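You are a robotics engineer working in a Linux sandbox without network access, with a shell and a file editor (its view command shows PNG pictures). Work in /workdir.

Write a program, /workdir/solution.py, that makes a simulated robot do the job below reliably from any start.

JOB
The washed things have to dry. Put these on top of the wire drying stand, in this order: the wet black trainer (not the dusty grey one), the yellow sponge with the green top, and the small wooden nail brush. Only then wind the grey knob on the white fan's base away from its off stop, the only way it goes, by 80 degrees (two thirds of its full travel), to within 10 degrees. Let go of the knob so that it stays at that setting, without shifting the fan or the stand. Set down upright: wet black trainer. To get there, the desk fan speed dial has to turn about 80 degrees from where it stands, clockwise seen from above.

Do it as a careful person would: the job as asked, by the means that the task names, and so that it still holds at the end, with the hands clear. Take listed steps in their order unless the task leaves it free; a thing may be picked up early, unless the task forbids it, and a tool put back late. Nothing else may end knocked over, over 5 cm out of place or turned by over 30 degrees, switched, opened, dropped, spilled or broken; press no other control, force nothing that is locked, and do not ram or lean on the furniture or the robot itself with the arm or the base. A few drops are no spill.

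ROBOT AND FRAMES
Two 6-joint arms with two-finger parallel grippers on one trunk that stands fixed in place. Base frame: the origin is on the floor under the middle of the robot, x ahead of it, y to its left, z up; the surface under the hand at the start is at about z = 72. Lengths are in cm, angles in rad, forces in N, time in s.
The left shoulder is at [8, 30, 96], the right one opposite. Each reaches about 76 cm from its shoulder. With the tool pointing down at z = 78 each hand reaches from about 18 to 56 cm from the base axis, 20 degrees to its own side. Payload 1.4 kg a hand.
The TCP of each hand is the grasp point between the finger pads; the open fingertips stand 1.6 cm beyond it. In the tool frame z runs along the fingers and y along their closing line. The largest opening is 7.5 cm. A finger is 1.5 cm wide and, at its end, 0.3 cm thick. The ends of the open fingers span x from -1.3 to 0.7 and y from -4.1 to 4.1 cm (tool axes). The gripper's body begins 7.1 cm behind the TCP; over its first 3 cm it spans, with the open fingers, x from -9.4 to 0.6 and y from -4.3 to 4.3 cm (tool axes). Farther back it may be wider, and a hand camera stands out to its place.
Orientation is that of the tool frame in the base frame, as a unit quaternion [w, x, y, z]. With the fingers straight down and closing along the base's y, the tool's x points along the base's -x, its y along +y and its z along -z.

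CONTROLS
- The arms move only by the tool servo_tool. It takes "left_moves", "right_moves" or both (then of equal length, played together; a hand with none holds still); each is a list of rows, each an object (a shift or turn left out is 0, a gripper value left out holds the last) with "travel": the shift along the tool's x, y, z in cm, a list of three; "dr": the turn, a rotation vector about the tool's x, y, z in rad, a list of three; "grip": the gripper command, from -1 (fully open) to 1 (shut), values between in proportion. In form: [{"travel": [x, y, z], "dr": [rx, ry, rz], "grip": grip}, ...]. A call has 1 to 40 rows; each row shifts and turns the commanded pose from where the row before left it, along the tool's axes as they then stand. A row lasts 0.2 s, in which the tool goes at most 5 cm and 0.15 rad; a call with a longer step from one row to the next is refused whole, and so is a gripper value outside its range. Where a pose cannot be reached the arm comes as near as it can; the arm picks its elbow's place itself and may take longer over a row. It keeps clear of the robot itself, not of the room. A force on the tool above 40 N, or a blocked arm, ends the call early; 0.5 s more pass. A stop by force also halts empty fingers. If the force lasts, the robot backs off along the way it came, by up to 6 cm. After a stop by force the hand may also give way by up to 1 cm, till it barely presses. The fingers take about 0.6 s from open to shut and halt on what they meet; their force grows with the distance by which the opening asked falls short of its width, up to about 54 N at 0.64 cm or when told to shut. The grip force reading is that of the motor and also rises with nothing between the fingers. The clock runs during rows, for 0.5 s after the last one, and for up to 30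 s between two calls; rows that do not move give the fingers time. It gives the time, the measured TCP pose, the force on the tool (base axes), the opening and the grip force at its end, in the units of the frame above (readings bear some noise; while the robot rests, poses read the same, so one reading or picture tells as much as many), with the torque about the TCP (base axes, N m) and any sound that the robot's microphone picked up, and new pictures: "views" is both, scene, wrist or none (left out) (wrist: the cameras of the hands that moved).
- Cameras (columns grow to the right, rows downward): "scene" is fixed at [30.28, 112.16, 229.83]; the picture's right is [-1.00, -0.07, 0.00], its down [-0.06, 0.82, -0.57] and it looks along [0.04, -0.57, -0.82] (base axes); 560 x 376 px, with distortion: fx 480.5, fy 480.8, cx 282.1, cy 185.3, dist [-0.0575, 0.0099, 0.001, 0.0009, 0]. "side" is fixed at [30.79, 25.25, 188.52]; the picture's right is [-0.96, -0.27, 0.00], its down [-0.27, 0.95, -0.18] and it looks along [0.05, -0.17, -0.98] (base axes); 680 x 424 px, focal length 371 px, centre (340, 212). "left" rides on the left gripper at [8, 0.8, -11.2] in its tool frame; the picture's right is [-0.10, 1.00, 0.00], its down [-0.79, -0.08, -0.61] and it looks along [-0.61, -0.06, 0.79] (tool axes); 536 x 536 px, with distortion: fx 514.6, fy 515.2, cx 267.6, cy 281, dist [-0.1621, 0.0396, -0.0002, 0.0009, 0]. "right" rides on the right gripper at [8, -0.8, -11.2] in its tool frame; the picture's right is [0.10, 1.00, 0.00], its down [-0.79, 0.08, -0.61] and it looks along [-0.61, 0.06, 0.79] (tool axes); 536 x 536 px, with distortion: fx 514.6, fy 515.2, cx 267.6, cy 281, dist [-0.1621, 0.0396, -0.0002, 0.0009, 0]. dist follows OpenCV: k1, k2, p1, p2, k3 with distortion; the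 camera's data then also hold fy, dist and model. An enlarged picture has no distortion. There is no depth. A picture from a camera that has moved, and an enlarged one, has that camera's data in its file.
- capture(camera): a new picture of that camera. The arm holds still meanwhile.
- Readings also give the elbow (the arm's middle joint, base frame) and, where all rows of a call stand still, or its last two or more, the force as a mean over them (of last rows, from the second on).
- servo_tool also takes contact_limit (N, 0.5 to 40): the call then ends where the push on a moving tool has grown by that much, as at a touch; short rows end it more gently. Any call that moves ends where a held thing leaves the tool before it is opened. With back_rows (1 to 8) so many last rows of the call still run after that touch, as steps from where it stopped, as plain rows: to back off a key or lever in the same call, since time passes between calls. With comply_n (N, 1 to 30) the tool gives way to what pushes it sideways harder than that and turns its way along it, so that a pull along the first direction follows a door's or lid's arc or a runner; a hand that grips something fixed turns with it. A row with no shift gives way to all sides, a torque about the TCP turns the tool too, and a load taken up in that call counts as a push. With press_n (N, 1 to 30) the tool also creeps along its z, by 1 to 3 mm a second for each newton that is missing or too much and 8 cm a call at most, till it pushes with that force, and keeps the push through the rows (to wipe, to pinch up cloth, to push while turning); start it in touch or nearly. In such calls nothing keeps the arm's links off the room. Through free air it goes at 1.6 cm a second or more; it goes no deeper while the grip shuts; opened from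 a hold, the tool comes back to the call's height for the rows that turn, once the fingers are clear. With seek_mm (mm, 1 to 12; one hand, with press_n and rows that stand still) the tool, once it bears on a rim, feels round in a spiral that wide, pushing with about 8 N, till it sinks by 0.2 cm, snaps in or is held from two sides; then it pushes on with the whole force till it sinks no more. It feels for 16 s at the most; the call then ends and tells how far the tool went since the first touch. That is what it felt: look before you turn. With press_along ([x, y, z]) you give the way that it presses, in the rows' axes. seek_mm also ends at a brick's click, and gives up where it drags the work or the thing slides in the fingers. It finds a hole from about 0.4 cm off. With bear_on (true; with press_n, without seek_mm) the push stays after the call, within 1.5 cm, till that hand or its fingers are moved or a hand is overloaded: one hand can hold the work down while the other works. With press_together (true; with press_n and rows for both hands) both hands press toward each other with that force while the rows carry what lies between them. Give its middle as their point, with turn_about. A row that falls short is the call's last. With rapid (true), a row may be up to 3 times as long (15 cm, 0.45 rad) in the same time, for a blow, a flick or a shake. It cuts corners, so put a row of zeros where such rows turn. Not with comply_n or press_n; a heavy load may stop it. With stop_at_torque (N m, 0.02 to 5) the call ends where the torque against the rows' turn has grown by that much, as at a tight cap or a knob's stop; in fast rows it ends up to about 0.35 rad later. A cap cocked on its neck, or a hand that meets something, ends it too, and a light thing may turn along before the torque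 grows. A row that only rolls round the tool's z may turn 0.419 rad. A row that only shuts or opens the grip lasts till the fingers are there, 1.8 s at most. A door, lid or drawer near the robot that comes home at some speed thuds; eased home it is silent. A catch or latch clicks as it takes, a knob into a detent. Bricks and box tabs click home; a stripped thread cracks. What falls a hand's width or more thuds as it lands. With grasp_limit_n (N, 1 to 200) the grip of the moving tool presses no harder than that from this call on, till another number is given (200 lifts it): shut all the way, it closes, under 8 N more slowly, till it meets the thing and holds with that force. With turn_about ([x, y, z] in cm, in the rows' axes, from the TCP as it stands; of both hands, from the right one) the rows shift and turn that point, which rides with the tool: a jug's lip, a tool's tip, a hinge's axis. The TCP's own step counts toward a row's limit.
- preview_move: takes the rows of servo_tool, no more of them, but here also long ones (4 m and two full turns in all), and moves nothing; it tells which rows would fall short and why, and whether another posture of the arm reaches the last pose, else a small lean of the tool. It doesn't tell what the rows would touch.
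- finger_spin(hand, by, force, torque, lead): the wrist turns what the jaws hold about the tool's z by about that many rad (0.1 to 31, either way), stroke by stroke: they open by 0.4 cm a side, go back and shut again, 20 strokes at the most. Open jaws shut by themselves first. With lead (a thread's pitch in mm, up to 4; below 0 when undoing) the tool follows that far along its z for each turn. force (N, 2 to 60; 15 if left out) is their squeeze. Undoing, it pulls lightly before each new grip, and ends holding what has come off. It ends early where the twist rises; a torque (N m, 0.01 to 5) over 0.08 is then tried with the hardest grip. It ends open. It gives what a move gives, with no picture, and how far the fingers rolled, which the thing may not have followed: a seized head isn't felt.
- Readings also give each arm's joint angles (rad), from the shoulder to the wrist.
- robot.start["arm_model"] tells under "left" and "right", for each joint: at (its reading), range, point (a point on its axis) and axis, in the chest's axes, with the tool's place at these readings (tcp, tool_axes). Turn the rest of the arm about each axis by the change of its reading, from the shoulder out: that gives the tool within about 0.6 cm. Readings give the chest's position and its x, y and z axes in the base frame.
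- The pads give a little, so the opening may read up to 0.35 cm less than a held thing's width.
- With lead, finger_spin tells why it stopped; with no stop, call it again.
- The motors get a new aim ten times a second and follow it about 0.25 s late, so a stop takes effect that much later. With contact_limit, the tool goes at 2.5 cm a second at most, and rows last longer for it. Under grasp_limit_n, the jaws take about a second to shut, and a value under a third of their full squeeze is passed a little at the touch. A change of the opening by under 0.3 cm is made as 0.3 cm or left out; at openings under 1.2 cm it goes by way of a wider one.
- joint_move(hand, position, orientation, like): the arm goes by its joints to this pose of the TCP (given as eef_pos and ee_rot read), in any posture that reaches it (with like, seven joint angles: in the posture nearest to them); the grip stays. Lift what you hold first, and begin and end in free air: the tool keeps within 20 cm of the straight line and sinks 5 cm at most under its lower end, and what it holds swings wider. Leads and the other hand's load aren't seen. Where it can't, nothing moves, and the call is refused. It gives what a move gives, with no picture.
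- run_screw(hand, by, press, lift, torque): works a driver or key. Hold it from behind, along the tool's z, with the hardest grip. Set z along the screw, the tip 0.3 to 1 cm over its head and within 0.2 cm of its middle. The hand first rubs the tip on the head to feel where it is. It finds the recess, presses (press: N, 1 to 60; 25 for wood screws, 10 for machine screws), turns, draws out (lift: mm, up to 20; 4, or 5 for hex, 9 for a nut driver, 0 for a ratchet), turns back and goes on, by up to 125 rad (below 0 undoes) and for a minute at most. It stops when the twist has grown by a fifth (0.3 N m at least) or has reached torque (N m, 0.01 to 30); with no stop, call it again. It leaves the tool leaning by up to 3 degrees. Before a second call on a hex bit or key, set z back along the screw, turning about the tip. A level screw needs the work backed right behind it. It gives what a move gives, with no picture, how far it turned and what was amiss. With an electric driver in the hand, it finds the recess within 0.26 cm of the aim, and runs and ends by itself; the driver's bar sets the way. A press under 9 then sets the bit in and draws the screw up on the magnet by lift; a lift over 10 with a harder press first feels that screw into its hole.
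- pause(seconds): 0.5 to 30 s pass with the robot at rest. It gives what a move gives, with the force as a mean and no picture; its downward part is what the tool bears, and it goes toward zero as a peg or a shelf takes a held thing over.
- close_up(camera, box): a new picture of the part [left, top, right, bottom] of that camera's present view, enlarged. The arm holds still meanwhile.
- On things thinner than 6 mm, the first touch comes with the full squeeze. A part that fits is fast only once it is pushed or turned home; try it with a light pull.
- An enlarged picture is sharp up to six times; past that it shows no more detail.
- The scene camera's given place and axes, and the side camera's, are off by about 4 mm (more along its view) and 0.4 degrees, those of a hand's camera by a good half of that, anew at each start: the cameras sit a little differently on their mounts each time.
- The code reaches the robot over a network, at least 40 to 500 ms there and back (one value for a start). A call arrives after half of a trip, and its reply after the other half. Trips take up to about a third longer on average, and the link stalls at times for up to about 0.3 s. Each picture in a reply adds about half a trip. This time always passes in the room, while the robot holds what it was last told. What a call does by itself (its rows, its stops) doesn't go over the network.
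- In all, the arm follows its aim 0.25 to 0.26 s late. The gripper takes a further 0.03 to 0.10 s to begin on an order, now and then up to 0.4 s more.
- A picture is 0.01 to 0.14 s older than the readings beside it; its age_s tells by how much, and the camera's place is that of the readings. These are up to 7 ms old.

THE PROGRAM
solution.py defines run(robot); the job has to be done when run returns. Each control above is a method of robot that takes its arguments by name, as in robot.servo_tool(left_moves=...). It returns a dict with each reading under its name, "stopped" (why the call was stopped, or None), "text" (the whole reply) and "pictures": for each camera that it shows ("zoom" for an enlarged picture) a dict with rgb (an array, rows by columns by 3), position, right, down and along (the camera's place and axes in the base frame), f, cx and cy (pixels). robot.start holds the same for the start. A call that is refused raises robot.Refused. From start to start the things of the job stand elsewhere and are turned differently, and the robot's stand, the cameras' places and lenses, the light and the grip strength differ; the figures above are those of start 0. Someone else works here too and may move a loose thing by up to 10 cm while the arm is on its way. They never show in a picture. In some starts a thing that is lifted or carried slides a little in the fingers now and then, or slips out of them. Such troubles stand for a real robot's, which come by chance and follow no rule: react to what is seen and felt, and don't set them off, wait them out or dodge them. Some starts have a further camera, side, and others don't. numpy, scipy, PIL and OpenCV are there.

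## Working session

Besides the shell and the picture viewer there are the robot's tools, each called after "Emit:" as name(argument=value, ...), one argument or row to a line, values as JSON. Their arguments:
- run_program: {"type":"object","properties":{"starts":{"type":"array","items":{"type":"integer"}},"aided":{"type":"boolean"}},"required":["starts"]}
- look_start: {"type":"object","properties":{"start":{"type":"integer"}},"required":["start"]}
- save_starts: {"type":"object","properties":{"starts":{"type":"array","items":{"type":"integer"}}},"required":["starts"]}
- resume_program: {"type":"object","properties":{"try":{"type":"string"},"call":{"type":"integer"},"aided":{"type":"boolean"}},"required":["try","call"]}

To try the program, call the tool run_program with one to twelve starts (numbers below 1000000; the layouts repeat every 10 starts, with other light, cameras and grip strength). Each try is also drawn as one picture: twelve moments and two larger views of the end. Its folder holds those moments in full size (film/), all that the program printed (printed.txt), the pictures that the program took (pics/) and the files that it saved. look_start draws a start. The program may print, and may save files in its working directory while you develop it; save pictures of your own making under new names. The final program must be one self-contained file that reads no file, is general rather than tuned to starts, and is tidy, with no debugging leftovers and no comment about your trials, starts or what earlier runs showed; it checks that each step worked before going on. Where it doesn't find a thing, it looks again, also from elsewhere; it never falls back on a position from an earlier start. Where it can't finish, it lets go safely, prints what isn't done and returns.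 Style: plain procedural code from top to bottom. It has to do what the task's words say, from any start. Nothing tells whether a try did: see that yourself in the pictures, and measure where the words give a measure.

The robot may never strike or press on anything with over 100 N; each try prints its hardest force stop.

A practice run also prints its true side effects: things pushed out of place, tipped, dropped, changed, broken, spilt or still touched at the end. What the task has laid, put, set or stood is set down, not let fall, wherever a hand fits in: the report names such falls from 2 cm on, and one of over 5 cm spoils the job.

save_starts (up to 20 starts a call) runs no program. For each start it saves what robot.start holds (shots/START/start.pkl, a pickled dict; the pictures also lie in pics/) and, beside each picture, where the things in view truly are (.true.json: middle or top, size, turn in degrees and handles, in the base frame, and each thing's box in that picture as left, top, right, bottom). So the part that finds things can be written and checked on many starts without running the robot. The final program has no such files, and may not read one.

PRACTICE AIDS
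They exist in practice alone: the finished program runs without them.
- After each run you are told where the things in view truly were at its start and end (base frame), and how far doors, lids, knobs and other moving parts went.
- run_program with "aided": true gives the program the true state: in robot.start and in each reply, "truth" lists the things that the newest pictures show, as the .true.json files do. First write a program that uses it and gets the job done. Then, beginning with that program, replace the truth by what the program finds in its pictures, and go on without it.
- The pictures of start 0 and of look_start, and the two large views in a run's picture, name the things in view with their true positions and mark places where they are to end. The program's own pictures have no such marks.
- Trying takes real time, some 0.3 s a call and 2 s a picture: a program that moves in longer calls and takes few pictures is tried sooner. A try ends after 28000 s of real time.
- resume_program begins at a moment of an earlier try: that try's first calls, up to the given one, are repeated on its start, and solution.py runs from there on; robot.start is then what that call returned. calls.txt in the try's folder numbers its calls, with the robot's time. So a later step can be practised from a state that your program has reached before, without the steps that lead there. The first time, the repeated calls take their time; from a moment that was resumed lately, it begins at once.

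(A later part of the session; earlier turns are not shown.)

View /workdir/runs/096_start1020/film.png

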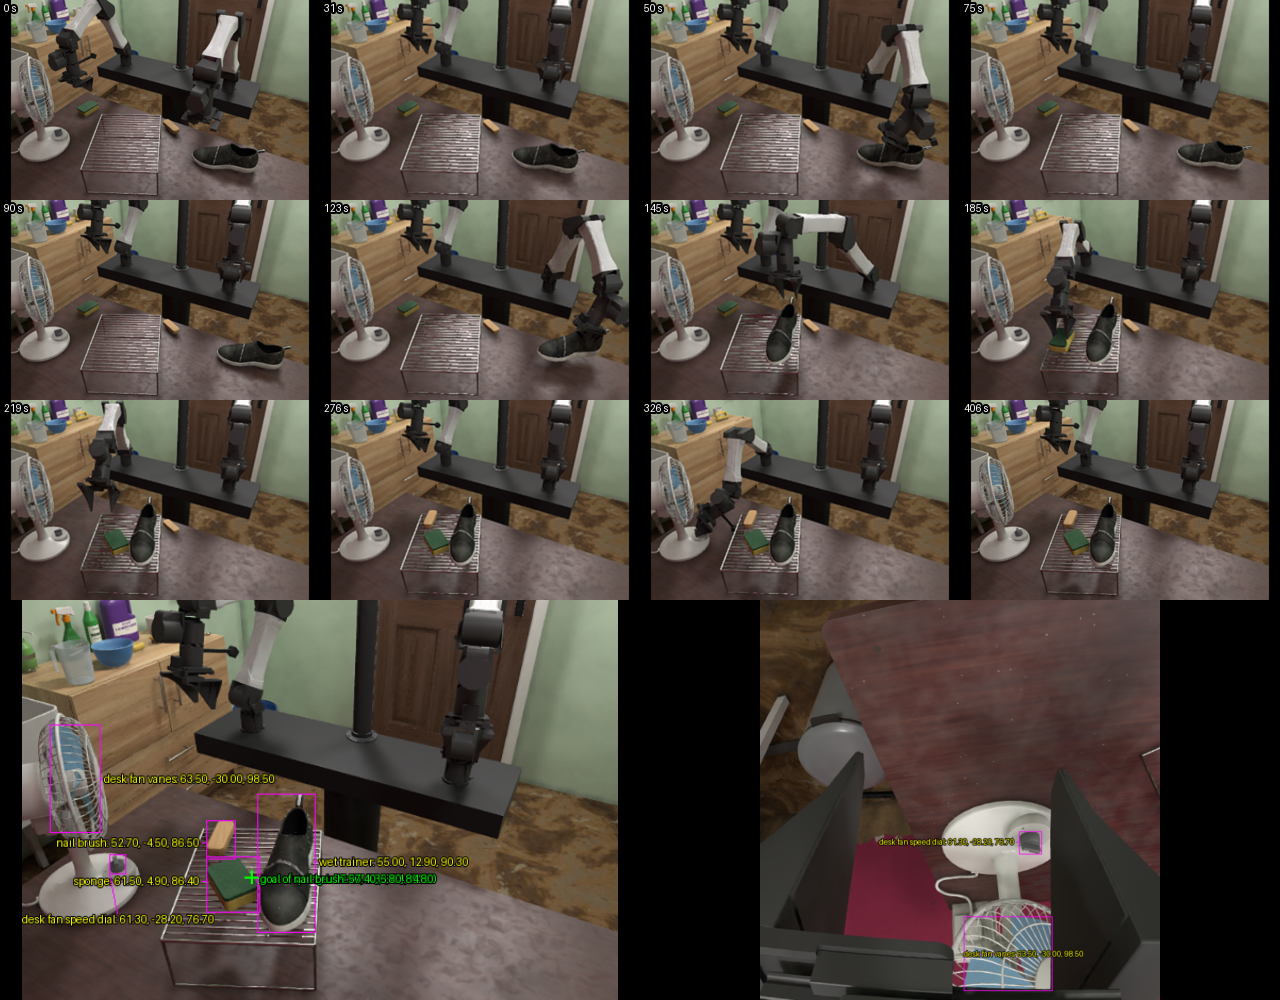

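View /workdir/runs/096_start1027/film.png

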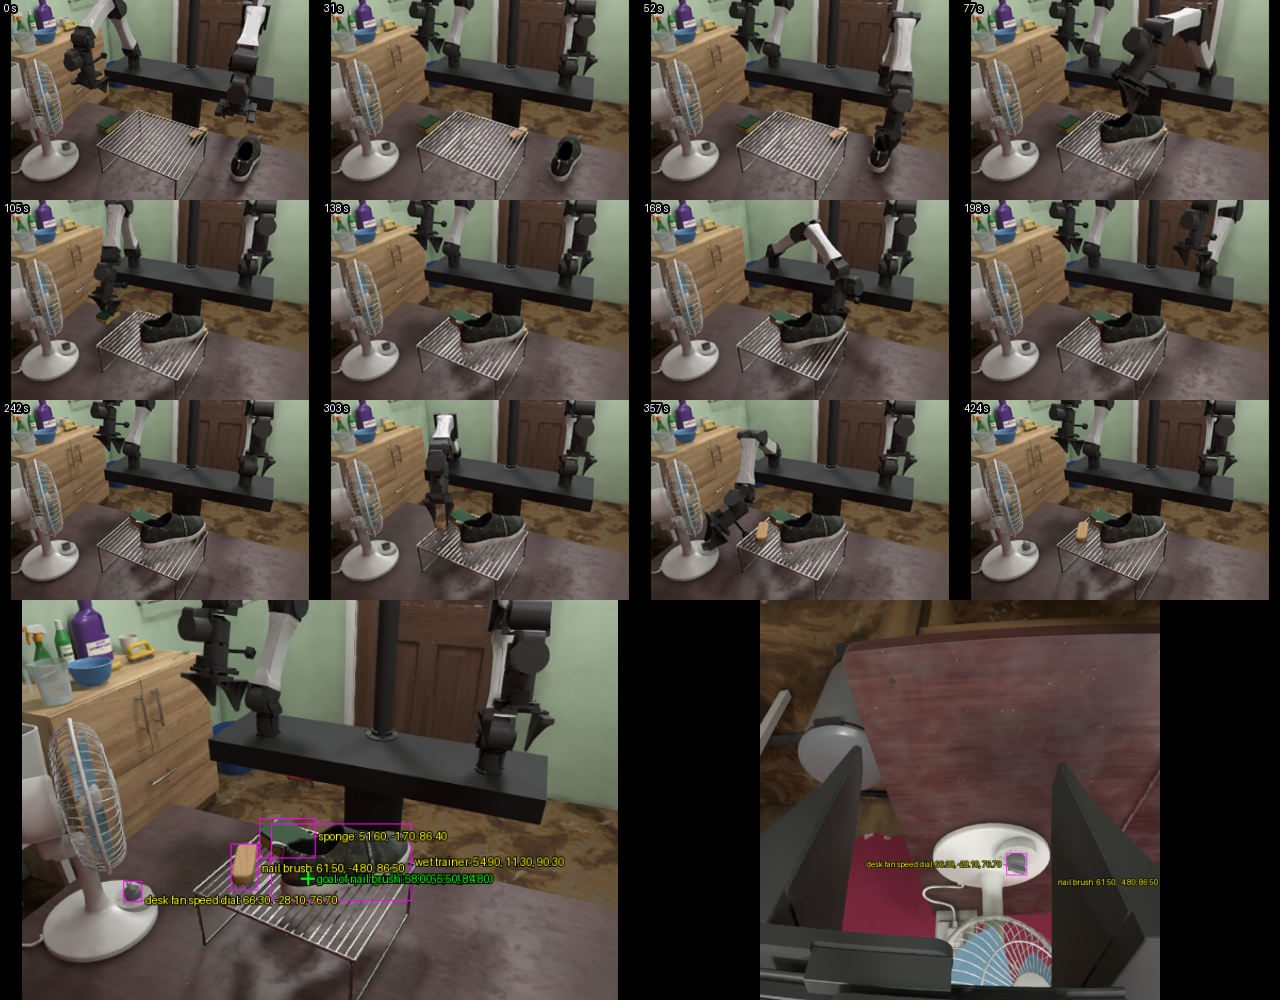

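```bash
cd /workdir; ./build.sh dev; cat src/dev.py; cat src/5_motion.py
```

```text
1623 solution.py


# ================= DEV HARNESS
import pickle as _pk, time as _tm, traceback as _tb
_LOG=open('log.txt','w'); _T={}; _REC=[]; _IMS=[]; _S={'pic':None}
def log(*a): print(*a,file=_LOG,flush=True)
_KEY={'toe':'wet trainer','profile':'desk fan speed dial','fingers':'-','open fingers':'-','collar':'wet trainer','trainer':'wet trainer','brush':'nail brush','stand':'wire drying stand','sponge':'sponge','fan':'desk fan speed dial','knob':'desk fan speed dial','foot':'desk fan speed dial'}
def _true(n):
    T=_T; t=T.get(_KEY[n])
    if t is None: return None
    if n=='sponge': c=np.array(t['corners'])[:,:2]; D=(c[:,None]-c).reshape(-1,2); d=np.linalg.norm(D,axis=1); yaw=bearing(D[abs(d-9).argmin()]) if abs(d-9).min()<abs(d-6).min()+.1 else bearing(D[abs(d-6).argmin()])+np.pi/2; z=t['centre'][2]-1.6
    elif n in('fan','knob','foot','profile'): yaw=(T.get('desk fan',{'yaw':-129})['yaw']+90)*DEG-(n in('knob','profile'))*t['now']*DEG; z=72
    else: yaw=t.get('yaw',0)*DEG; z=t['foot_top_z'][0]
    return place_at(np.array([*t['centre'][:2],z])+6*unit(yaw)*(n in('fan','foot')),turn(UP*yaw))
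def _err(n,P):
    Q=_true(n)
    if Q is None or P is None: return ''
    return 'err %s tilt %s'%(np.r_[(P-Q)[:3,3],wrap(bearing(P[:3,0])-bearing(Q[:3,0]),2*np.pi if n in('trainer','collar','fan','knob','foot') else np.pi)/DEG].round(1),_T[_KEY[n]].get('tilt'))
np.set_printoptions(suppress=True)
def _st(s): return ' '.join('%.1f'%v for v in np.r_[s[:3],s[3:]/DEG])
_call=call
def call(world,control,**a):
    r=_call(world,control,**a)
    for t in r.get('truth',[]):
        if 'centre' in t:
            o=_T.get(t['name'])
            if o and t['name'] in _KEY.values() and (np.linalg.norm(np.subtract(o['centre'],t['centre']))>.09 or abs(o.get('now',0)-t.get('now',0))>.4): log('      truth',t['name'],t['centre'],t.get('yaw',''),t.get('tilt',''),t.get('now',''))
            _T[t['name']]=t
    if control=='servo_tool':
        h='left' if 'left_moves' in a else 'right'; rows=a[h+'_moves']
        log('%6.1f'%r['time_s'],h[0],'n%d'%len(rows),('grip %.2f'%rows[0]['grip']) if 'grip' in rows[0] else 'PRESS' if 'press_n' in a else '',_st(station(world,h)),'w',r[h+'_grip_width'],'F',np.round(r[h+'_wrist_force']).astype(int),('STOP '+r['stopped'][:75]) if r['stopped'] else '',r.get('sound',''))
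    elif r.get('pictures'):
        for k,p in r['pictures'].items():
            p=dict(p); p['jpg']=cv2.imencode('.png' if a.get('camera') in SHOULDERS else '.jpg',p.pop('rgb'))[1]
            _REC.append(dict(camera=a.get('camera'),key=k,pic=p,T=dict(_T),places=dict(world.places),held=world.held and dict(vars(world.held)),r={k:v for k,v in world.readings.items() if k not in('pictures','truth','text','arm_model')}))
    return r
_fit=fit
def fit(world,views,name,guesses,*a,**k):
    P,q=_fit(world,views,name,guesses,*a,**k)
    if len(guesses)==1 or name=='knob':
        log('   fit',name,'#%d'%(len(_REC)-1),'q %.2f'%q,'up',(P[:2,2]/DEG).round(0),'moved %.1f'%shifted_by(name,guesses[0],P),_err(name,P))
        for v in filter(None,views):
            im=np.clip(v.rgb[:,:,::-1]*1.3,0,255).astype(np.uint8); im[~v.valid]//=2
            im[cv2.morphologyEx(paint(v,name,P),cv2.MORPH_GRADIENT,np.ones((2,2),np.uint8))>0]=(0,255,0)
            im=cv2.resize(im,(220,220)); cv2.putText(im,'%d %s %.2f'%(len(_REC)-1,name,q),(2,12),0,.45,(0,255,255)); _IMS.append(im)
    return P,q
_search=search
def search(world,pictures,name,*a,**k):
    P,q=_search(world,pictures,name,*a,**k); log('   search',name,'#%d'%(len(_REC)-1),'q %.2f'%q,P is not None and (P[:3,3].round(1),P[:3,2].round(1)),_err(name,P)); return P,q
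_plan_spot=plan_spot
def plan_spot(world,grips,*a,**k):
    s=_plan_spot(world,grips,*a,**k); log('== plan',grips[0].name,s and (s.grip.hand,_st(s.grip.station),'%.1f'%s.grip.merit,'->',_st(s.station),'%.1f'%s.merit)); return s
_plan_righting=plan_righting
def plan_righting(world,grips,*a,**k):
    s=_plan_righting(world,grips,*a,**k); log('== plan',grips[0].name,'RIGHTING',s and (s.grip.hand,_st(s.grip.station),'%.1f'%s.grip.merit,'->',_st(s.station),'%.1f'%s.merit)); return s
_plan_path=plan_path
def plan_path(world,hand,goal,*a,**k):
    p=_plan_path(world,hand,goal,*a,**k); log('   path',' > '.join(_st(s) for s in p) if p else 'NONE to '+_st(goal)); return p
_read_knob=read_knob
def read_knob(world,*a):
    r=_read_knob(world,*a); log('   READ %.1f true %s'%(r,_T.get(_KEY['knob'],{}).get('now'))); return r
_run=run
def run(robot):
    for t in robot.start.get('truth',[]):
        if 'centre' in t: _T[t['name']]=t
    t0=_tm.process_time()
    try: _run(robot)
    except Exception: log(_tb.format_exc()); print(_tb.format_exc()[-600:])
    log('cpu',_tm.process_time()-t0); _pk.dump(_REC,open('rec.pkl','wb'))
    if _IMS:
        while len(_IMS)%8: _IMS.append(0*_IMS[0])
        cv2.imwrite('fits.jpg',np.vstack([np.hstack(_IMS[i:i+8]) for i in range(0,len(_IMS),8)]))
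# ---------------------------------------------------------------- moving and looking

def call(world, control, **arguments):
    reply = getattr(world.robot, control)(**arguments)
    if "time_s" in reply:
        world.readings = reply
    return reply


def station(world, hand):
    w, x, y, z = world.readings[hand + "_ee_rot"]
    axes = Rotation.from_quat([x, y, z, w]).as_matrix()
    return station_of(place_at(world.readings[hand + "_eef_pos"], axes))


def follow(world, hand, stations, step, **options):
    """Give the hand the steps between these stations; return why it was stopped, if it was."""
    path = route(stations, step)
    axes = tool_axes(path)
    lag = 7 if world.held else 4  # The soft joints yield to a load.
    rows = [{"travel": (shift @ a).tolist(),
             "dr": Rotation.from_matrix(a.T @ b).as_rotvec().tolist()}
            for shift, a, b in zip(np.diff(path[:, :3], axis=0), axes, axes[1:])]
    for first in range(0, len(rows), 40):
        reply = call(world, "servo_tool", **{hand + "_moves": rows[first:first + 40]}, **options)
        if reply["stopped"]:
            return reply["stopped"]
        if np.linalg.norm((station(world, hand) - path[:first + 41][-1])[:3]) > lag:
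            log('   FELL SHORT',reply['text'][:300]) #DEV
            return "fell short"
    return None


def move(world, hand, goals, step=3.0, **options):
    return follow(world, hand, [station(world, hand), *goals], step, **options)


def reach(world, hand, goals, step=3.0, slack=0.3, **options):
    """Move, then take up what the soft joints have left undone."""
    stopped = move(world, hand, goals, step, **options)
    for _ in range(2):
        error = goals[-1] - station(world, hand)
        if stopped or max(np.linalg.norm(error[:3]), 12 * np.linalg.norm(error[3:])) < slack:
            break
        stopped = move(world, hand, goals[-1:], 1.0, **options)
    return stopped


def set_fingers(world, hand, opening, **options):
    """Open or shut the fingers; return the opening that they come to."""
    row = {"grip": float(np.clip(1 - 2 * opening / OPEN, -1, 1))}
    return call(world, "servo_tool", **{hand + "_moves": [row]}, **options)[hand + "_grip_width"]


def press_down(world, hand, depth):
    """Let the hand sink, by about depth at most, till it or what it holds bears on something."""
    heights = [station(world, hand)[2]]
    for count in (20, *[8] * int(depth)):
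        down = (-UP @ tool_axes(station(world, hand))).tolist()
        reply = call(world, "servo_tool", **{hand + "_moves": [{"travel": [0, 0, 0]}] * count},
                     press_n=3, press_along=down)
        heights.append(station(world, hand)[2])
        if reply["stopped"] or heights[-2] - heights[-1] < 0.5 or heights[0] - heights[-1] > depth:
            break


def ease_off(world, hand):
    """Take the push back, or the soft arm would spring forward when the fingers open."""
    height = station(world, hand)[2]
    for _ in range(6):
        if station(world, hand)[2] < height + 0.2:
            move(world, hand, [raised(station(world, hand), 0.5)])


def travel(world, hand, goal, slack=0.25):
    """Go to a station along a clear path; return whether the hand got there."""
    balls = hand_balls(world.readings[hand + "_grip_width"])
    if world.held:
        balls = np.vstack([balls, load_balls(world.held, SAG[world.held.name])])
    path = plan_path(world, hand, goal, balls)
    if path is None or reach(world, hand, path, 2.0 if world.held else 3.0, slack):
        return False
    return np.linalg.norm((station(world, hand) - goal)[:3]) < 1.5 + slack


def park(world, but=None):
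    for hand, goal in PARKED.items():
        if hand != but and np.linalg.norm((station(world, hand) - goal)[:3]) > 4:
            travel(world, hand, goal, slack=3)


def snap(world, camera, centre=None, radius=None):
    """A picture from this camera, enlarged around a ball if one is given; None if out of view."""
    if centre is None:
        return call(world, "capture", camera=camera)["pictures"][camera]
    whole = snap(world, camera) if camera in SHOULDERS else world.robot.start["pictures"][camera]
    pixels = project(whole, centre + radius * np.vstack([np.eye(3), -np.eye(3)]))
    size = whole["rgb"].shape[1::-1]
    low, high = np.clip([pixels.min(0), pixels.max(0)], 0, size).astype(int)
    if (high - low).min() < 16:
        return None
    box = [*low.tolist(), *high.tolist()]
    return call(world, "close_up", camera=camera, box=box)["pictures"]["zoom"]


def fixed_pictures(world, *ball):
    return [snap(world, camera, *ball) for camera in world.robot.start["pictures"]
            if camera not in SHOULDERS]


def outlooks(world, near, fixed):
    """Pictures from the fixed cameras, then from the hands all over the table, nearest first."""
    park(world)
    if fixed:
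        yield None, fixed_pictures(world)
    points = sorted(block([31, 50], [-32, -11, 11, 33], [TABLE_Z]),
                    key=lambda point: np.linalg.norm(point - near))
    for point in [near, *points]:
        hand, at = plan_outlook(world, point) or (None, None)
        if hand:
            park(world, but=hand)
            set_fingers(world, hand, OPEN)
            if travel(world, hand, at, slack=3):
                yield hand, [snap(world, hand)]


def find(world, names, fixed=True):
    """Locate these things anew, looking from one place after another till each is seen well."""
    known = [middle_of(name, world.places[name]) for name in names if name in world.places]
    straight_ahead = np.array([35, 0, TABLE_Z])
    qualities = dict.fromkeys(names, FAIR)
    for hand, pictures in outlooks(world, known[0] if known else straight_ahead, fixed):
        for name in names:
            if qualities[name] < GOOD:
                place, quality = search(world, pictures, name)
                if name == "brush" and name in world.handled and not hand:
                    quality = min(quality, GOOD - 0.1)  # From afar its bristles don't show.
                if quality > qualities[name]:
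                    world.places[name], qualities[name] = place, quality
        if min(qualities.values()) >= GOOD:
            break
    park(world)
    for name in names:
        if qualities[name] == FAIR:
            raise Unfinished(f"the {name} was not found")
        if fixed and (name == "trainer" or name in world.handled):
            # The fixed cameras tell best where it lies, if they see it at all.
            look_again(world, name)
        if name == "brush" and name in world.handled and not is_upside_down(world.places[name]):
            look_along(world, name)
            if fixed:
                look_again(world, name)


def look_along(world, name):
    """See from just over a thing which side it lies on; from aside, the bristles may be hidden."""
    grips = clear_grips(world, name)
    if not grips:
        return
    hand, corners = grips[0].hand, apply(world.places[name], CORNERS[name])
    under = np.array([*corners.mean(0)[:2], corners[:, 2].min()])
    set_fingers(world, hand, OPEN)
    if travel(world, hand, backed(grips[0].station, HOVER), slack=0.8):
        place, quality = fit_any_way(world, [snap(world, hand)], name, under)
        log('   along q %.2f'%quality,place[:3,3].round(1),place[:3,2].round(1),_err(name,place)) #DEV
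        if quality > FAIR:
            world.places[name] = place
    park(world)


def look_again(world, name, hand=None, steps=(1.5, 1.5, 0, 0, 0, 0.15), least=FAIR):
    """Fit a thing near its last place, with a hand's camera or else with the fixed ones.

    If it is seen, note its place and return how far off it was; if not, return infinity.
    """
    old, model = world.places[name], name
    if hand and name == "trainer":
        # From so close only one end shows, and it hardly tells how far off it is.
        model = "collar" if is_upright(old) else "toe"
        steps, least = (0.9, 0.8, 0.05, 0, 0, 0), least - 0.1
    elif name == "brush" and is_upside_down(old):
        # The bristles hide most of the wood.
        steps, least = (0.2, 0.8, 0, 0, 0, 0.05) if hand else steps, least - 0.2
    ball = middle_of(name, old), VIEW_RADII[name]
    pictures = [snap(world, hand)] if hand else fixed_pictures(world, *ball)
    place, quality = fit_near(world, model, old, pictures, steps)
    if quality < least:
        return np.inf
    world.places[name] = place
    return shifted_by(name, old, place)


def camera_error(world, hand, view, fingers):
    """How far from their reading the fingers seem to lie; the same holds for what is near them."""
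    tool, everywhere = tool_place(station(world, hand)), SimpleNamespace(**vars(view))
    everywhere.valid = np.ones_like(view.valid)
    seen, _ = fit(world, [everywhere], fingers, [tool], (0.25, 0.25, 0.25, 0, 0, 0))
    return (seen - tool)[:3, 3]


def check_on(world, name):
    """Whether a thing has stayed where it was, as far as the fixed cameras can tell."""
    old = world.places[name]
    pictures = fixed_pictures(world, middle_of(name, old), VIEW_RADII[name])
    place, quality = fit_near(world, name, old, pictures, (2.5, 2.5, 0, 0, 0, 0.1))
    if name in THINGS and quality and quality < FAIR:
        place, quality = search(world, fixed_pictures(world), name)
    if quality < GOOD + 0.1 or shifted_by(name, old, place) < 1.5:
        return True
    world.places[name] = place
    return False
```

Emit:
run_program(
  starts=[1020,1027],
  aided=true,
)

```text
start 1020: the program ran to its end; ended at 271 s after 142 calls; force stops 0; side effects: none; picture: runs/097_start1020/film.png
truly, at the start (base frame, cm): wet trainer middle [39.6, 39.9, 77.5], turned -78.0 degrees; wire drying stand top [57.4, 5.8, 84.8], turned -154.0 degrees; sponge middle [38.1, -32.7, 73.6]; nail brush middle [31.5, 12.0, 73.7], turned 63.0 degrees; desk fan speed dial middle [61.3, -28.2, 76.7], turned to 0.0 degrees (shut 0.0, open 120.0); desk fan vanes middle [63.5, -30.0, 98.5], turned to -0.6 degrees (shut 0.0, open 180.0); desk fan middle [66.7, -32.6, 91.9], turned -129.0 degrees; wire drying stand middle [57.4, 5.8, 78.4], turned -154.0 degrees
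truly, at the end (base frame, cm): wet trainer middle [60.1, 9.1, 90.3], turned -35.0 degrees; wire drying stand top [57.4, 5.8, 84.8], turned -153.0 degrees; sponge middle [54.5, -4.4, 86.4]; nail brush middle [48.1, 4.4, 86.5], turned -32.0 degrees; desk fan speed dial middle [61.3, -28.2, 76.7], turned to 79.6 degrees (shut 0.0, open 120.0); desk fan vanes middle [63.5, -30.0, 98.5], turned to 86165.3 degrees (shut 0.0, open 180.0)
truly, parts that move: desk fan speed dial turns from 0 (shut) to 120 (open) degrees: 0 at the start, 0 to 79.6 on the way, 79.6 at the end; desk fan vanes turns from 0 (shut) to 180 (open) degrees: -0.6 at the start, -0.6 to 86165.3 on the way, 86165.3 at the end
Done: trainer, sponge and brush are on the stand, and the knob is set.

start 1027: the program ran to its end; ended at 289 s after 150 calls; force stops 0; side effects: none; picture: runs/097_start1027/film.png
truly, at the start (base frame, cm): wet trainer middle [43.2, 36.4, 77.5], turned 170.0 degrees; wire drying stand top [58.0, 5.5, 84.8], turned 83.0 degrees; sponge middle [44.2, -23.5, 73.6]; nail brush middle [36.4, 16.0, 73.7], turned 152.0 degrees; desk fan speed dial middle [66.3, -28.2, 76.7], turned to 0.0 degrees (shut 0.0, open 120.0); desk fan vanes middle [68.5, -30.0, 98.5], turned to -0.6 degrees (shut 0.0, open 180.0); wire drying stand middle [58.0, 5.5, 78.4], turned 83.0 degrees; desk fan middle [71.7, -32.6, 91.9], turned -129.0 degrees
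truly, at the end (base frame, cm): wet trainer middle [56.8, 14.8, 90.3], turned 159.0 degrees; wire drying stand top [58.0, 5.5, 84.8], turned 83.0 degrees; sponge middle [61.4, -2.8, 86.4]; nail brush middle [51.4, 4.0, 86.5], turned 148.0 degrees; desk fan speed dial middle [66.3, -28.1, 76.7], turned to 78.1 degrees (shut 0.0, open 120.0)
truly, parts that move: desk fan speed dial turns from 0 (shut) to 120 (open) degrees: 0 at the start, 0 to 78.1 on the way, 78.1 at the end; desk fan vanes turns from 0 (shut) to 180 (open) degrees: -0.6 at the start, -0.6 to 65916.4 on the way, 65916.4 at the end
Done: trainer, sponge and brush are on the stand, and the knob is set.
```

```bash
cd /workdir; cat > solution.py <<'E'
def run(robot):
    s = robot.start
    print({k: s.get(k) for k in ("time_s","stopped","left_eef_pos","right_eef_pos","left_grip_width","right_grip_width","left_wrist_force","right_wrist_force","sound")})
E
awk '{printf "%s:%s%s ", $1,$2,substr($4,1,2)}' runs/096_start1020/calls.txt; echo; echo; awk '{printf "%s:%s%s ", $1,$2,substr($4,1,2)}' runs/096_start1027/calls.txt; ls runs/096_start1020/pics runs/096_start1027/pics
```

```text
1:2.6se 2:5.3se 3:5.4ca 4:5.6ca 5:21.3cl 6:21.5cl 7:31.2se 8:35.4se 9:35.5ca 10:37.2se 11:38.2se 12:38.4ca 13:39.7se 14:41.9se 15:44.0se 16:46.0se 17:48.2se 18:50.5se 19:52.9se 20:53.7se 21:55.6se 22:56.4se 23:58.7se 24:62.2se 25:62.4ca 26:62.6ca 27:67.0cl 28:67.2cl 29:75.2se 30:79.7se 31:79.8ca 32:80.9se 33:82.7se 34:83.5se 35:86.0se 36:90.3se 37:90.4ca 38:90.6ca 39:94.6cl 40:94.8cl 41:104.1se 42:107.8se 43:108.0ca 44:109.6se 45:110.7se 46:110.8ca 47:112.1se 48:113.9se 49:116.1se 50:118.9se 51:119.8se 52:121.6se 53:122.6se 54:128.9se 55:129.9se 56:130.1cl 57:130.3cl 58:135.2se 59:137.4se 60:138.2se 61:139.1se 62:140.5se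 63:142.4se 64:143.2se 65:145.3se 66:148.7se 67:148.9cl 68:149.1cl 69:155.6se 70:158.4se 71:158.5ca 72:160.0se 73:161.0se 74:161.2ca 75:162.2se 76:164.2se 77:164.4ca 78:167.8se 79:167.9ca 80:170.5se 81:172.2se 82:173.6se 83:179.9se 84:180.0cl 85:180.3cl 86:185.2se 87:187.5se 88:188.3se 89:189.1se 90:190.2se 91:192.0se 92:196.4se 93:201.1se 94:203.3se 95:204.2se 96:205.0se 97:206.0se 98:207.2se 99:209.1se 100:214.5se 101:215.9se 102:219.4se 103:219.5ca 104:224.3se 105:224.4cl 106:224.6cl 107:228.6se 108:233.0se 109:233.2ca 110:235.0se 111:235.8se 112:235.9ca 113:237.3se 114:239.2se 115:241.3se 116:244.0se 117:245.6se 118:246.7se 119:247.9se 120:254.5se 121:254.6cl 122:254.8cl 123:259.8se 124:262.0se 125:262.9se 126:263.7se 127:264.5se 128:265.4se 129:266.4se 130:268.3se 131:269.1se 132:271.4se 133:271.5ca 134:275.7se 135:275.8cl 136:276.0cl 137:276.5cl 138:276.7cl 139:277.1cl 140:277.3cl 141:277.8cl 142:278.0cl 143:279.4se 144:283.8se 145:284.6se 146:284.7ca 147:285.2ca 148:285.4cl 149:294.0se 150:294.2ca 151:296.5se 152:298.7se 153:299.5se 154:299.7ca 155:299.9cl 156:304.3se 157:305.1se 158:306.4se 159:309.5se 160:313.4se 161:314.4se 162:317.4se 163:318.5se 164:320.9se 165:324.8se 166:325.8se 167:329.0se 168:329.9se 169:332.3se 170:336.2se 171:337.3se 172:340.4se 173:343.3se 174:347.1se 175:348.2se 176:349.0se 177:352.5se 178:354.9se 179:356.0se 180:358.8se 181:359.6se 182:359.7ca 183:360.1ca 184:360.4cl 185:368.3se 186:368.4ca 187:370.7se 188:372.8se 189:373.6se 190:373.8ca 191:374.0cl 192:378.1se 193:378.9se 194:380.2se 195:381.0se 196:384.2se 197:385.6se 198:386.6se 199:387.5se 200:389.3se 201:391.4se 202:392.4se 203:395.5se 204:396.5se 205:396.6ca 206:397.1ca 207:397.2cl 208:406.1se 

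1:2.6se 2:5.3se 3:5.5ca 4:5.8ca 5:22.6cl 6:22.9cl 7:31.5se 8:35.2se 9:36.1se 10:36.3ca 11:38.4se 12:39.5se 13:39.7ca 14:41.1se 15:43.4se 16:45.6se 17:46.7se 18:49.4se 19:50.3se 20:52.2se 21:53.5se 22:58.7se 23:59.8se 24:59.9cl 25:60.2cl 26:65.2se 27:67.5se 28:68.4se 29:69.3se 30:70.2se 31:71.3se 32:73.2se 33:74.1se 34:76.6se 35:81.1se 36:81.3cl 37:81.5cl 38:87.0se 39:90.4se 40:90.5ca 41:92.2se 42:93.1se 43:93.3ca 44:94.3se 45:96.2se 46:96.4ca 47:99.6se 48:99.8ca 49:102.0se 50:103.9se 51:105.0se 52:106.3se 53:111.0se 54:111.2cl 55:111.5cl 56:116.4se 57:118.7se 58:119.7se 59:120.6se 60:122.1se 61:124.0se 62:129.4se 63:130.7se 64:133.2se 65:133.3ca 66:137.6se 67:137.8cl 68:138.1cl 69:142.2se 70:147.2se 71:148.3se 72:148.5ca 73:150.2se 74:151.1se 75:151.3ca 76:152.8se 77:154.9se 78:157.1se 79:159.6se 80:161.5se 81:163.3se 82:168.0se 83:170.3se 84:171.2se 85:172.1se 86:173.0se 87:173.9se 88:174.8se 89:175.7se 90:177.2se 91:179.1se 92:180.0se 93:182.3se 94:187.3se 95:187.4ca 96:187.7ca 97:195.1se 98:197.6se 99:197.8ca 100:202.7se 101:202.8cl 102:203.1cl 103:205.2se 104:208.5se 105:208.6ca 106:212.1se 107:212.3cl 108:212.6cl 109:216.7se 110:221.8se 111:222.8se 112:222.9ca 113:224.6se 114:225.7se 115:225.8ca 116:227.5se 117:229.4se 118:230.6se 119:231.4se 120:233.3se 121:234.2se 122:236.4se 123:241.4se 124:241.6ca 125:241.8ca 126:249.3se 127:251.8se 128:252.0ca 129:256.7se 130:256.9cl 131:257.2cl 132:259.3se 133:262.6se 134:263.4se 135:263.6ca 136:267.5se 137:267.7cl 138:267.9cl 139:272.6se 140:277.4se 141:278.3se 142:278.5ca 143:280.2se 144:281.2se 145:281.4ca 146:283.0se 147:284.9se 148:287.2se 149:289.8se 150:291.7se 151:292.8se 152:294.3se 153:300.9se 154:301.8se 155:303.1se 156:303.3cl 157:303.5cl 158:308.6se 159:310.8se 160:313.1se 161:314.0se 162:314.8se 163:315.7se 164:316.7se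 165:317.6se 166:319.1se 167:321.0se 168:321.9se 169:324.8se 170:324.9ca 171:329.5se 172:329.7cl 173:330.0cl 174:330.5cl 175:330.8cl 176:331.3cl 177:331.5cl 178:332.0cl 179:332.3cl 180:333.7se 181:338.1se 182:339.1se 183:339.3ca 184:339.7ca 185:340.0cl 186:346.9se 187:347.1ca 188:349.8se 189:351.9se 190:352.9se 191:353.0ca 192:353.3cl 193:357.1se 194:358.0se 195:360.6se 196:361.5se 197:362.5se 198:365.5se 199:369.4se 200:370.5se 201:373.6se 202:375.9se 203:379.8se 204:380.9se 205:383.9se 206:386.5se 207:390.3se 208:391.4se 209:394.5se 210:396.8se 211:400.8se 212:402.8se 213:403.7se 214:406.3se 215:408.6se 216:409.7se 217:412.5se 218:413.4se 219:413.5ca 220:414.0ca 221:414.2cl 222:423.7se runs/096_start1020/pics:
000_left.json
000_left.png
000_right.json
000_right.png
000_scene.json
000_scene.png
000_side.json
000_side.png
004_scene.json
004_scene.png
005_side.json
005_side.png
006_zoom.json
006_zoom.png
008_zoom.json
008_zoom.png
012_left.json
012_left.png
016_left.json
016_left.png
033_scene.json
033_scene.png
034_side.json
034_side.png
035_zoom.json
035_zoom.png
036_zoom.json
036_zoom.png
040_left.json
040_left.png
048_scene.json
048_scene.png
049_side.json
049_side.png
050_zoom.json
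050_zoom.png
051_zoom.json
051_zoom.png
055_left.json
055_left.png
059_left.json
059_left.png
072_zoom.json
072_zoom.png
073_zoom.json
073_zoom.png
085_zoom.json
085_zoom.png
086_zoom.json
086_zoom.png
090_right.json
090_right.png
093_right.json
093_right.png
097_right.json
097_right.png
099_right.json
099_right.png
105_zoom.json
105_zoom.png
106_zoom.json
106_zoom.png
128_right.json
128_right.png
130_zoom.json
130_zoom.png
131_zoom.json
131_zoom.png
135_right.json
135_right.png
138_right.json
138_right.png
148_zoom.json
148_zoom.png
149_zoom.json
149_zoom.png
161_right.json
161_right.png
164_zoom.json
164_zoom.png
165_zoom.json
165_zoom.png
166_zoom.json
166_zoom.png
167_zoom.json
167_zoom.png
168_zoom.json
168_zoom.png
169_zoom.json
169_zoom.png
170_zoom.json
170_zoom.png
171_zoom.json
171_zoom.png
175_right.json
175_right.png
176_right.json
176_right.png
177_zoom.json
177_zoom.png
180_right.json
180_right.png
184_right.json
184_right.png
185_zoom.json
185_zoom.png
215_right.json
215_right.png
216_right.json
216_right.png
217_zoom.json
217_zoom.png
220_right.json
220_right.png
224_right.json
224_right.png
225_zoom.json
225_zoom.png
240_right.json
240_right.png
241_right.json
241_right.png
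242_zoom.json
242_zoom.png

runs/096_start1027/pics:
000_left.json
000_left.png
000_right.json
000_right.png
000_scene.json
000_scene.png
000_side.json
000_side.png
004_scene.json
004_scene.png
005_side.json
005_side.png
006_zoom.json
006_zoom.png
008_zoom.json
008_zoom.png
013_left.json
013_left.png
017_left.json
017_left.png
031_zoom.json
031_zoom.png
032_zoom.json
032_zoom.png
046_zoom.json
046_zoom.png
047_zoom.json
047_zoom.png
051_right.json
051_right.png
055_right.json
055_right.png
058_right.json
058_right.png
061_right.json
061_right.png
069_zoom.json
069_zoom.png
070_zoom.json
070_zoom.png
082_right.json
082_right.png
085_zoom.json
085_zoom.png
086_zoom.json
086_zoom.png
091_right.json
091_right.png
094_right.json
094_right.png
118_scene.json
118_scene.png
119_side.json
119_side.png
123_left.json
123_left.png
125_zoom.json
125_zoom.png
126_zoom.json
126_zoom.png
130_left.json
130_left.png
132_zoom.json
132_zoom.png
133_zoom.json
133_zoom.png
138_right.json
138_right.png
141_right.json
141_right.png
151_scene.json
151_scene.png
152_side.json
152_side.png
155_left.json
155_left.png
158_zoom.json
158_zoom.png
159_zoom.json
159_zoom.png
163_left.json
163_left.png
165_zoom.json
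165_zoom.png
166_zoom.json
166_zoom.png
171_right.json
171_right.png
174_right.json
174_right.png
187_zoom.json
187_zoom.png
188_zoom.json
188_zoom.png
202_right.json
202_right.png
204_zoom.json
204_zoom.png
205_zoom.json
205_zoom.png
206_zoom.json
206_zoom.png
207_zoom.json
207_zoom.png
208_zoom.json
208_zoom.png
209_zoom.json
209_zoom.png
210_zoom.json
210_zoom.png
211_zoom.json
211_zoom.png
216_right.json
216_right.png
217_right.json
217_right.png
218_zoom.json
218_zoom.png
220_right.json
220_right.png
224_right.json
224_right.png
225_zoom.json
225_zoom.png
255_right.json
255_right.png
256_right.json
256_right.png
257_zoom.json
257_zoom.png
```

Emit:
resume_program(
  try="096_start1020",
  call=83,
)

```text
start 1020: the program ran to its end; ended at 180 s after 0 calls; force stops 0; side effects: sponge is still touched; picture: runs/098_start1020/film.png
truly, at the start (base frame, cm): wet trainer middle [39.6, 39.9, 77.5], turned -78.0 degrees; wire drying stand top [57.4, 5.8, 84.8], turned -154.0 degrees; sponge middle [38.1, -32.7, 73.6]; nail brush middle [31.5, 12.0, 73.7], turned 63.0 degrees; desk fan speed dial middle [61.3, -28.2, 76.7], turned to 0.0 degrees (shut 0.0, open 120.0); desk fan vanes middle [63.5, -30.0, 98.5], turned to -0.6 degrees (shut 0.0, open 180.0); desk fan middle [66.7, -32.6, 91.9], turned -129.0 degrees; wire drying stand middle [57.4, 5.8, 78.4], turned -154.0 degrees
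truly, at the end (base frame, cm): wet trainer middle [55.2, 12.2, 90.3], turned 14.0 degrees; wire drying stand top [57.4, 5.8, 84.8], turned -153.0 degrees; sponge middle [62.8, -0.5, 89.8]; nail brush middle [31.5, 12.0, 73.7], turned 63.0 degrees; desk fan speed dial middle [61.3, -28.2, 76.7], turned to 0.0 degrees (shut 0.0, open 120.0); wire drying stand middle [57.4, 5.8, 78.4], turned -153.0 degrees; desk fan vanes middle [63.5, -30.0, 98.5], turned to -0.6 degrees (shut 0.0, open 180.0); desk fan middle [66.7, -32.6, 91.9], turned -129.0 degrees
truly, parts that move: desk fan speed dial turns from 0 (shut) to 120 (open) degrees: 0 at the start, 0 to 0 on the way, 0 at the end; desk fan vanes turns from 0 (shut) to 180 (open) degrees: -0.6 at the start, -0.6 to -0.6 on the way, -0.6 at the end
{'time_s': 179.9, 'stopped': None, 'left_eef_pos': [21.17, 33.01, 100.18], 'right_eef_pos': [62.3, -0.43, 92.08], 'left_grip_width': 4.45, 'right_grip_width': 4.45, 'left_wrist_force': [1.2, -0.8, 0.7], 'right_wrist_force': [-11.6, -7.7, -2.5], 'sound': None}
```

Emit:
resume_program(
  try="096_start1020",
  call=92,
)

```text
start 1020: the program ran to its end; ended at 197 s after 0 calls; force stops 1, the hardest at 40 N; side effects: none; picture: runs/099_start1020/film.png
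truly, at the start (base frame, cm): wet trainer middle [39.6, 39.9, 77.5], turned -78.0 degrees; wire drying stand top [57.4, 5.8, 84.8], turned -154.0 degrees; sponge middle [38.1, -32.7, 73.6]; nail brush middle [31.5, 12.0, 73.7], turned 63.0 degrees; desk fan speed dial middle [61.3, -28.2, 76.7], turned to 0.0 degrees (shut 0.0, open 120.0); desk fan vanes middle [63.5, -30.0, 98.5], turned to -0.6 degrees (shut 0.0, open 180.0); desk fan middle [66.7, -32.6, 91.9], turned -129.0 degrees; wire drying stand middle [57.4, 5.8, 78.4], turned -154.0 degrees
truly, at the end (base frame, cm): wet trainer middle [55.1, 12.3, 90.3], turned 14.0 degrees; wire drying stand top [57.4, 5.8, 84.8], turned -153.0 degrees; sponge middle [62.9, 2.9, 86.4]; nail brush middle [31.5, 12.0, 73.7], turned 63.0 degrees; desk fan speed dial middle [61.3, -28.2, 76.7], turned to 0.0 degrees (shut 0.0, open 120.0); wire drying stand middle [57.4, 5.8, 78.4], turned -153.0 degrees; desk fan vanes middle [63.5, -30.0, 98.5], turned to -0.6 degrees (shut 0.0, open 180.0); desk fan middle [66.7, -32.6, 91.9], turned -129.0 degrees
truly, parts that move: desk fan speed dial turns from 0 (shut) to 120 (open) degrees: 0 at the start, 0 to 0 on the way, 0 at the end; desk fan vanes turns from 0 (shut) to 180 (open) degrees: -0.6 at the start, -0.6 to -0.6 on the way, -0.6 at the end
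{'time_s': 196.4, 'stopped': 'stopped in row 1 (right hand): the force on the tool passed its limit at 40 N (the readings are from after the stop); the commanded pose is now the measured one', 'left_eef_pos': [21.15, 33.0, 100.16], 'right_eef_pos': [62.62, -0.48, 90.14], 'left_grip_width': 4.45, 'right_grip_width': 1.68, 'left_wrist_force': [0.1, -0.4, -0.2], 'right_wrist_force': [6.3, 2.8, 0.5], 'sound': None}
```

Emit:
resume_program(
  try="096_start1020",
  call=101,
)

```text
start 1020: the program ran to its end; ended at 216 s after 0 calls; force stops 1, the hardest at 40 N; side effects: none; picture: runs/100_start1020/film.png
truly, at the start (base frame, cm): wet trainer middle [39.6, 39.9, 77.5], turned -78.0 degrees; wire drying stand top [57.4, 5.8, 84.8], turned -154.0 degrees; sponge middle [38.1, -32.7, 73.6]; nail brush middle [31.5, 12.0, 73.7], turned 63.0 degrees; desk fan speed dial middle [61.3, -28.2, 76.7], turned to 0.0 degrees (shut 0.0, open 120.0); desk fan vanes middle [63.5, -30.0, 98.5], turned to -0.6 degrees (shut 0.0, open 180.0); desk fan middle [66.7, -32.6, 91.9], turned -129.0 degrees; wire drying stand middle [57.4, 5.8, 78.4], turned -154.0 degrees
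truly, at the end (base frame, cm): wet trainer middle [55.0, 12.9, 90.3], turned 21.0 degrees; wire drying stand top [57.4, 5.8, 84.8], turned -153.0 degrees; sponge middle [61.5, 4.9, 86.4]; nail brush middle [31.5, 12.0, 73.7], turned 63.0 degrees; desk fan speed dial middle [61.3, -28.2, 76.7], turned to 0.0 degrees (shut 0.0, open 120.0); wire drying stand middle [57.4, 5.8, 78.4], turned -153.0 degrees; desk fan vanes middle [63.5, -30.0, 98.5], turned to -0.6 degrees (shut 0.0, open 180.0); desk fan middle [66.7, -32.6, 91.9], turned -129.0 degrees
truly, parts that move: desk fan speed dial turns from 0 (shut) to 120 (open) degrees: 0 at the start, 0 to 0 on the way, 0 at the end; desk fan vanes turns from 0 (shut) to 180 (open) degrees: -0.6 at the start, -0.6 to -0.6 on the way, -0.6 at the end
{'time_s': 215.9, 'stopped': None, 'left_eef_pos': [21.14, 33.0, 100.16], 'right_eef_pos': [63.02, -0.3, 91.38], 'left_grip_width': 4.45, 'right_grip_width': 7.49, 'left_wrist_force': [0.1, -0.4, -0.2], 'right_wrist_force': [2.8, 1.0, 1.0], 'sound': None}
```

Emit:
resume_program(
  try="096_start1020",
  call=91,
)

```text
start 1020: the program ran to its end; ended at 192 s after 0 calls; force stops 0; side effects: none; picture: runs/101_start1020/film.png
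truly, at the start (base frame, cm): wet trainer middle [39.6, 39.9, 77.5], turned -78.0 degrees; wire drying stand top [57.4, 5.8, 84.8], turned -154.0 degrees; sponge middle [38.1, -32.7, 73.6]; nail brush middle [31.5, 12.0, 73.7], turned 63.0 degrees; desk fan speed dial middle [61.3, -28.2, 76.7], turned to 0.0 degrees (shut 0.0, open 120.0); desk fan vanes middle [63.5, -30.0, 98.5], turned to -0.6 degrees (shut 0.0, open 180.0); desk fan middle [66.7, -32.6, 91.9], turned -129.0 degrees; wire drying stand middle [57.4, 5.8, 78.4], turned -154.0 degrees
truly, at the end (base frame, cm): wet trainer middle [55.1, 12.3, 90.3], turned 14.0 degrees; wire drying stand top [57.4, 5.8, 84.8], turned -153.0 degrees; sponge middle [63.4, -0.2, 86.4]; nail brush middle [31.5, 12.0, 73.7], turned 63.0 degrees; desk fan speed dial middle [61.3, -28.2, 76.7], turned to 0.0 degrees (shut 0.0, open 120.0); wire drying stand middle [57.4, 5.8, 78.4], turned -153.0 degrees; desk fan vanes middle [63.5, -30.0, 98.5], turned to -0.6 degrees (shut 0.0, open 180.0); desk fan middle [66.7, -32.6, 91.9], turned -129.0 degrees
truly, parts that move: desk fan speed dial turns from 0 (shut) to 120 (open) degrees: 0 at the start, 0 to 0 on the way, 0 at the end; desk fan vanes turns from 0 (shut) to 180 (open) degrees: -0.6 at the start, -0.6 to -0.6 on the way, -0.6 at the end
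{'time_s': 192.0, 'stopped': None, 'left_eef_pos': [21.15, 33.01, 100.16], 'right_eef_pos': [62.33, -0.33, 89.64], 'left_grip_width': 4.45, 'right_grip_width': 7.49, 'left_wrist_force': [1.0, -0.7, 0.5], 'right_wrist_force': [1.7, -0.7, -2.1], 'sound': None}
```

```bash
cd /workdir; cat x_cling.py; grep -n "def release_opening" -A12 src/4_plan.py
```

```text
def run(robot):
    world = SimpleNamespace(robot=robot, readings=robot.start, places={}, held=None, handled=set(), failed={hand: [] for hand in SHOULDERS})
    now=station(world,'right')
    if now[2]<88: at=np.array([28.4,-12.5,75.4,-73.2*DEG,0,7.1*DEG]); P=place_at([28.2,-12.9,73.1],turn(UP*-74*DEG))
    else: at=np.array([42.2,-2.1,87.5,-23*DEG,0,14.6*DEG]); P=place_at([42.2,-2.1,85.2],turn(UP*-23*DEG))
    held=SimpleNamespace(name='sponge',hand='right',in_hand=np.linalg.inv(tool_place(at))@P,width=6,opening=7.5); hand='right'
    world.places['sponge']=P
    for _ in range(4):
        c=clings(world,held); print('clings',c,_T['sponge']['centre'])
        if not c: break
        reach(world, hand, [backed(at, LOW), at], 0.8)
        set_fingers(world, hand, 0, grasp_limit_n=6); set_fingers(world, hand, 7.5); withdraw(world,hand)
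240:def release_opening(grip):
241-    return min(grip.opening, grip.width + (3.5 if grip.name == "trainer" else 1.5))
242-
243-
244-def crowding(gap):
245-    return np.minimum(gap - 3, 0) - 20 * (gap < 0.7)
246-
247-
248-def plan_spot(world, grips):
249-    """Choose a grip and a spot on the stand that also leave room for the things still to come."""
250-    first = THINGS.index(grips[0].name)
251-    choices = [spots_for(world, grips)]
252-    if not choices[0]:
```

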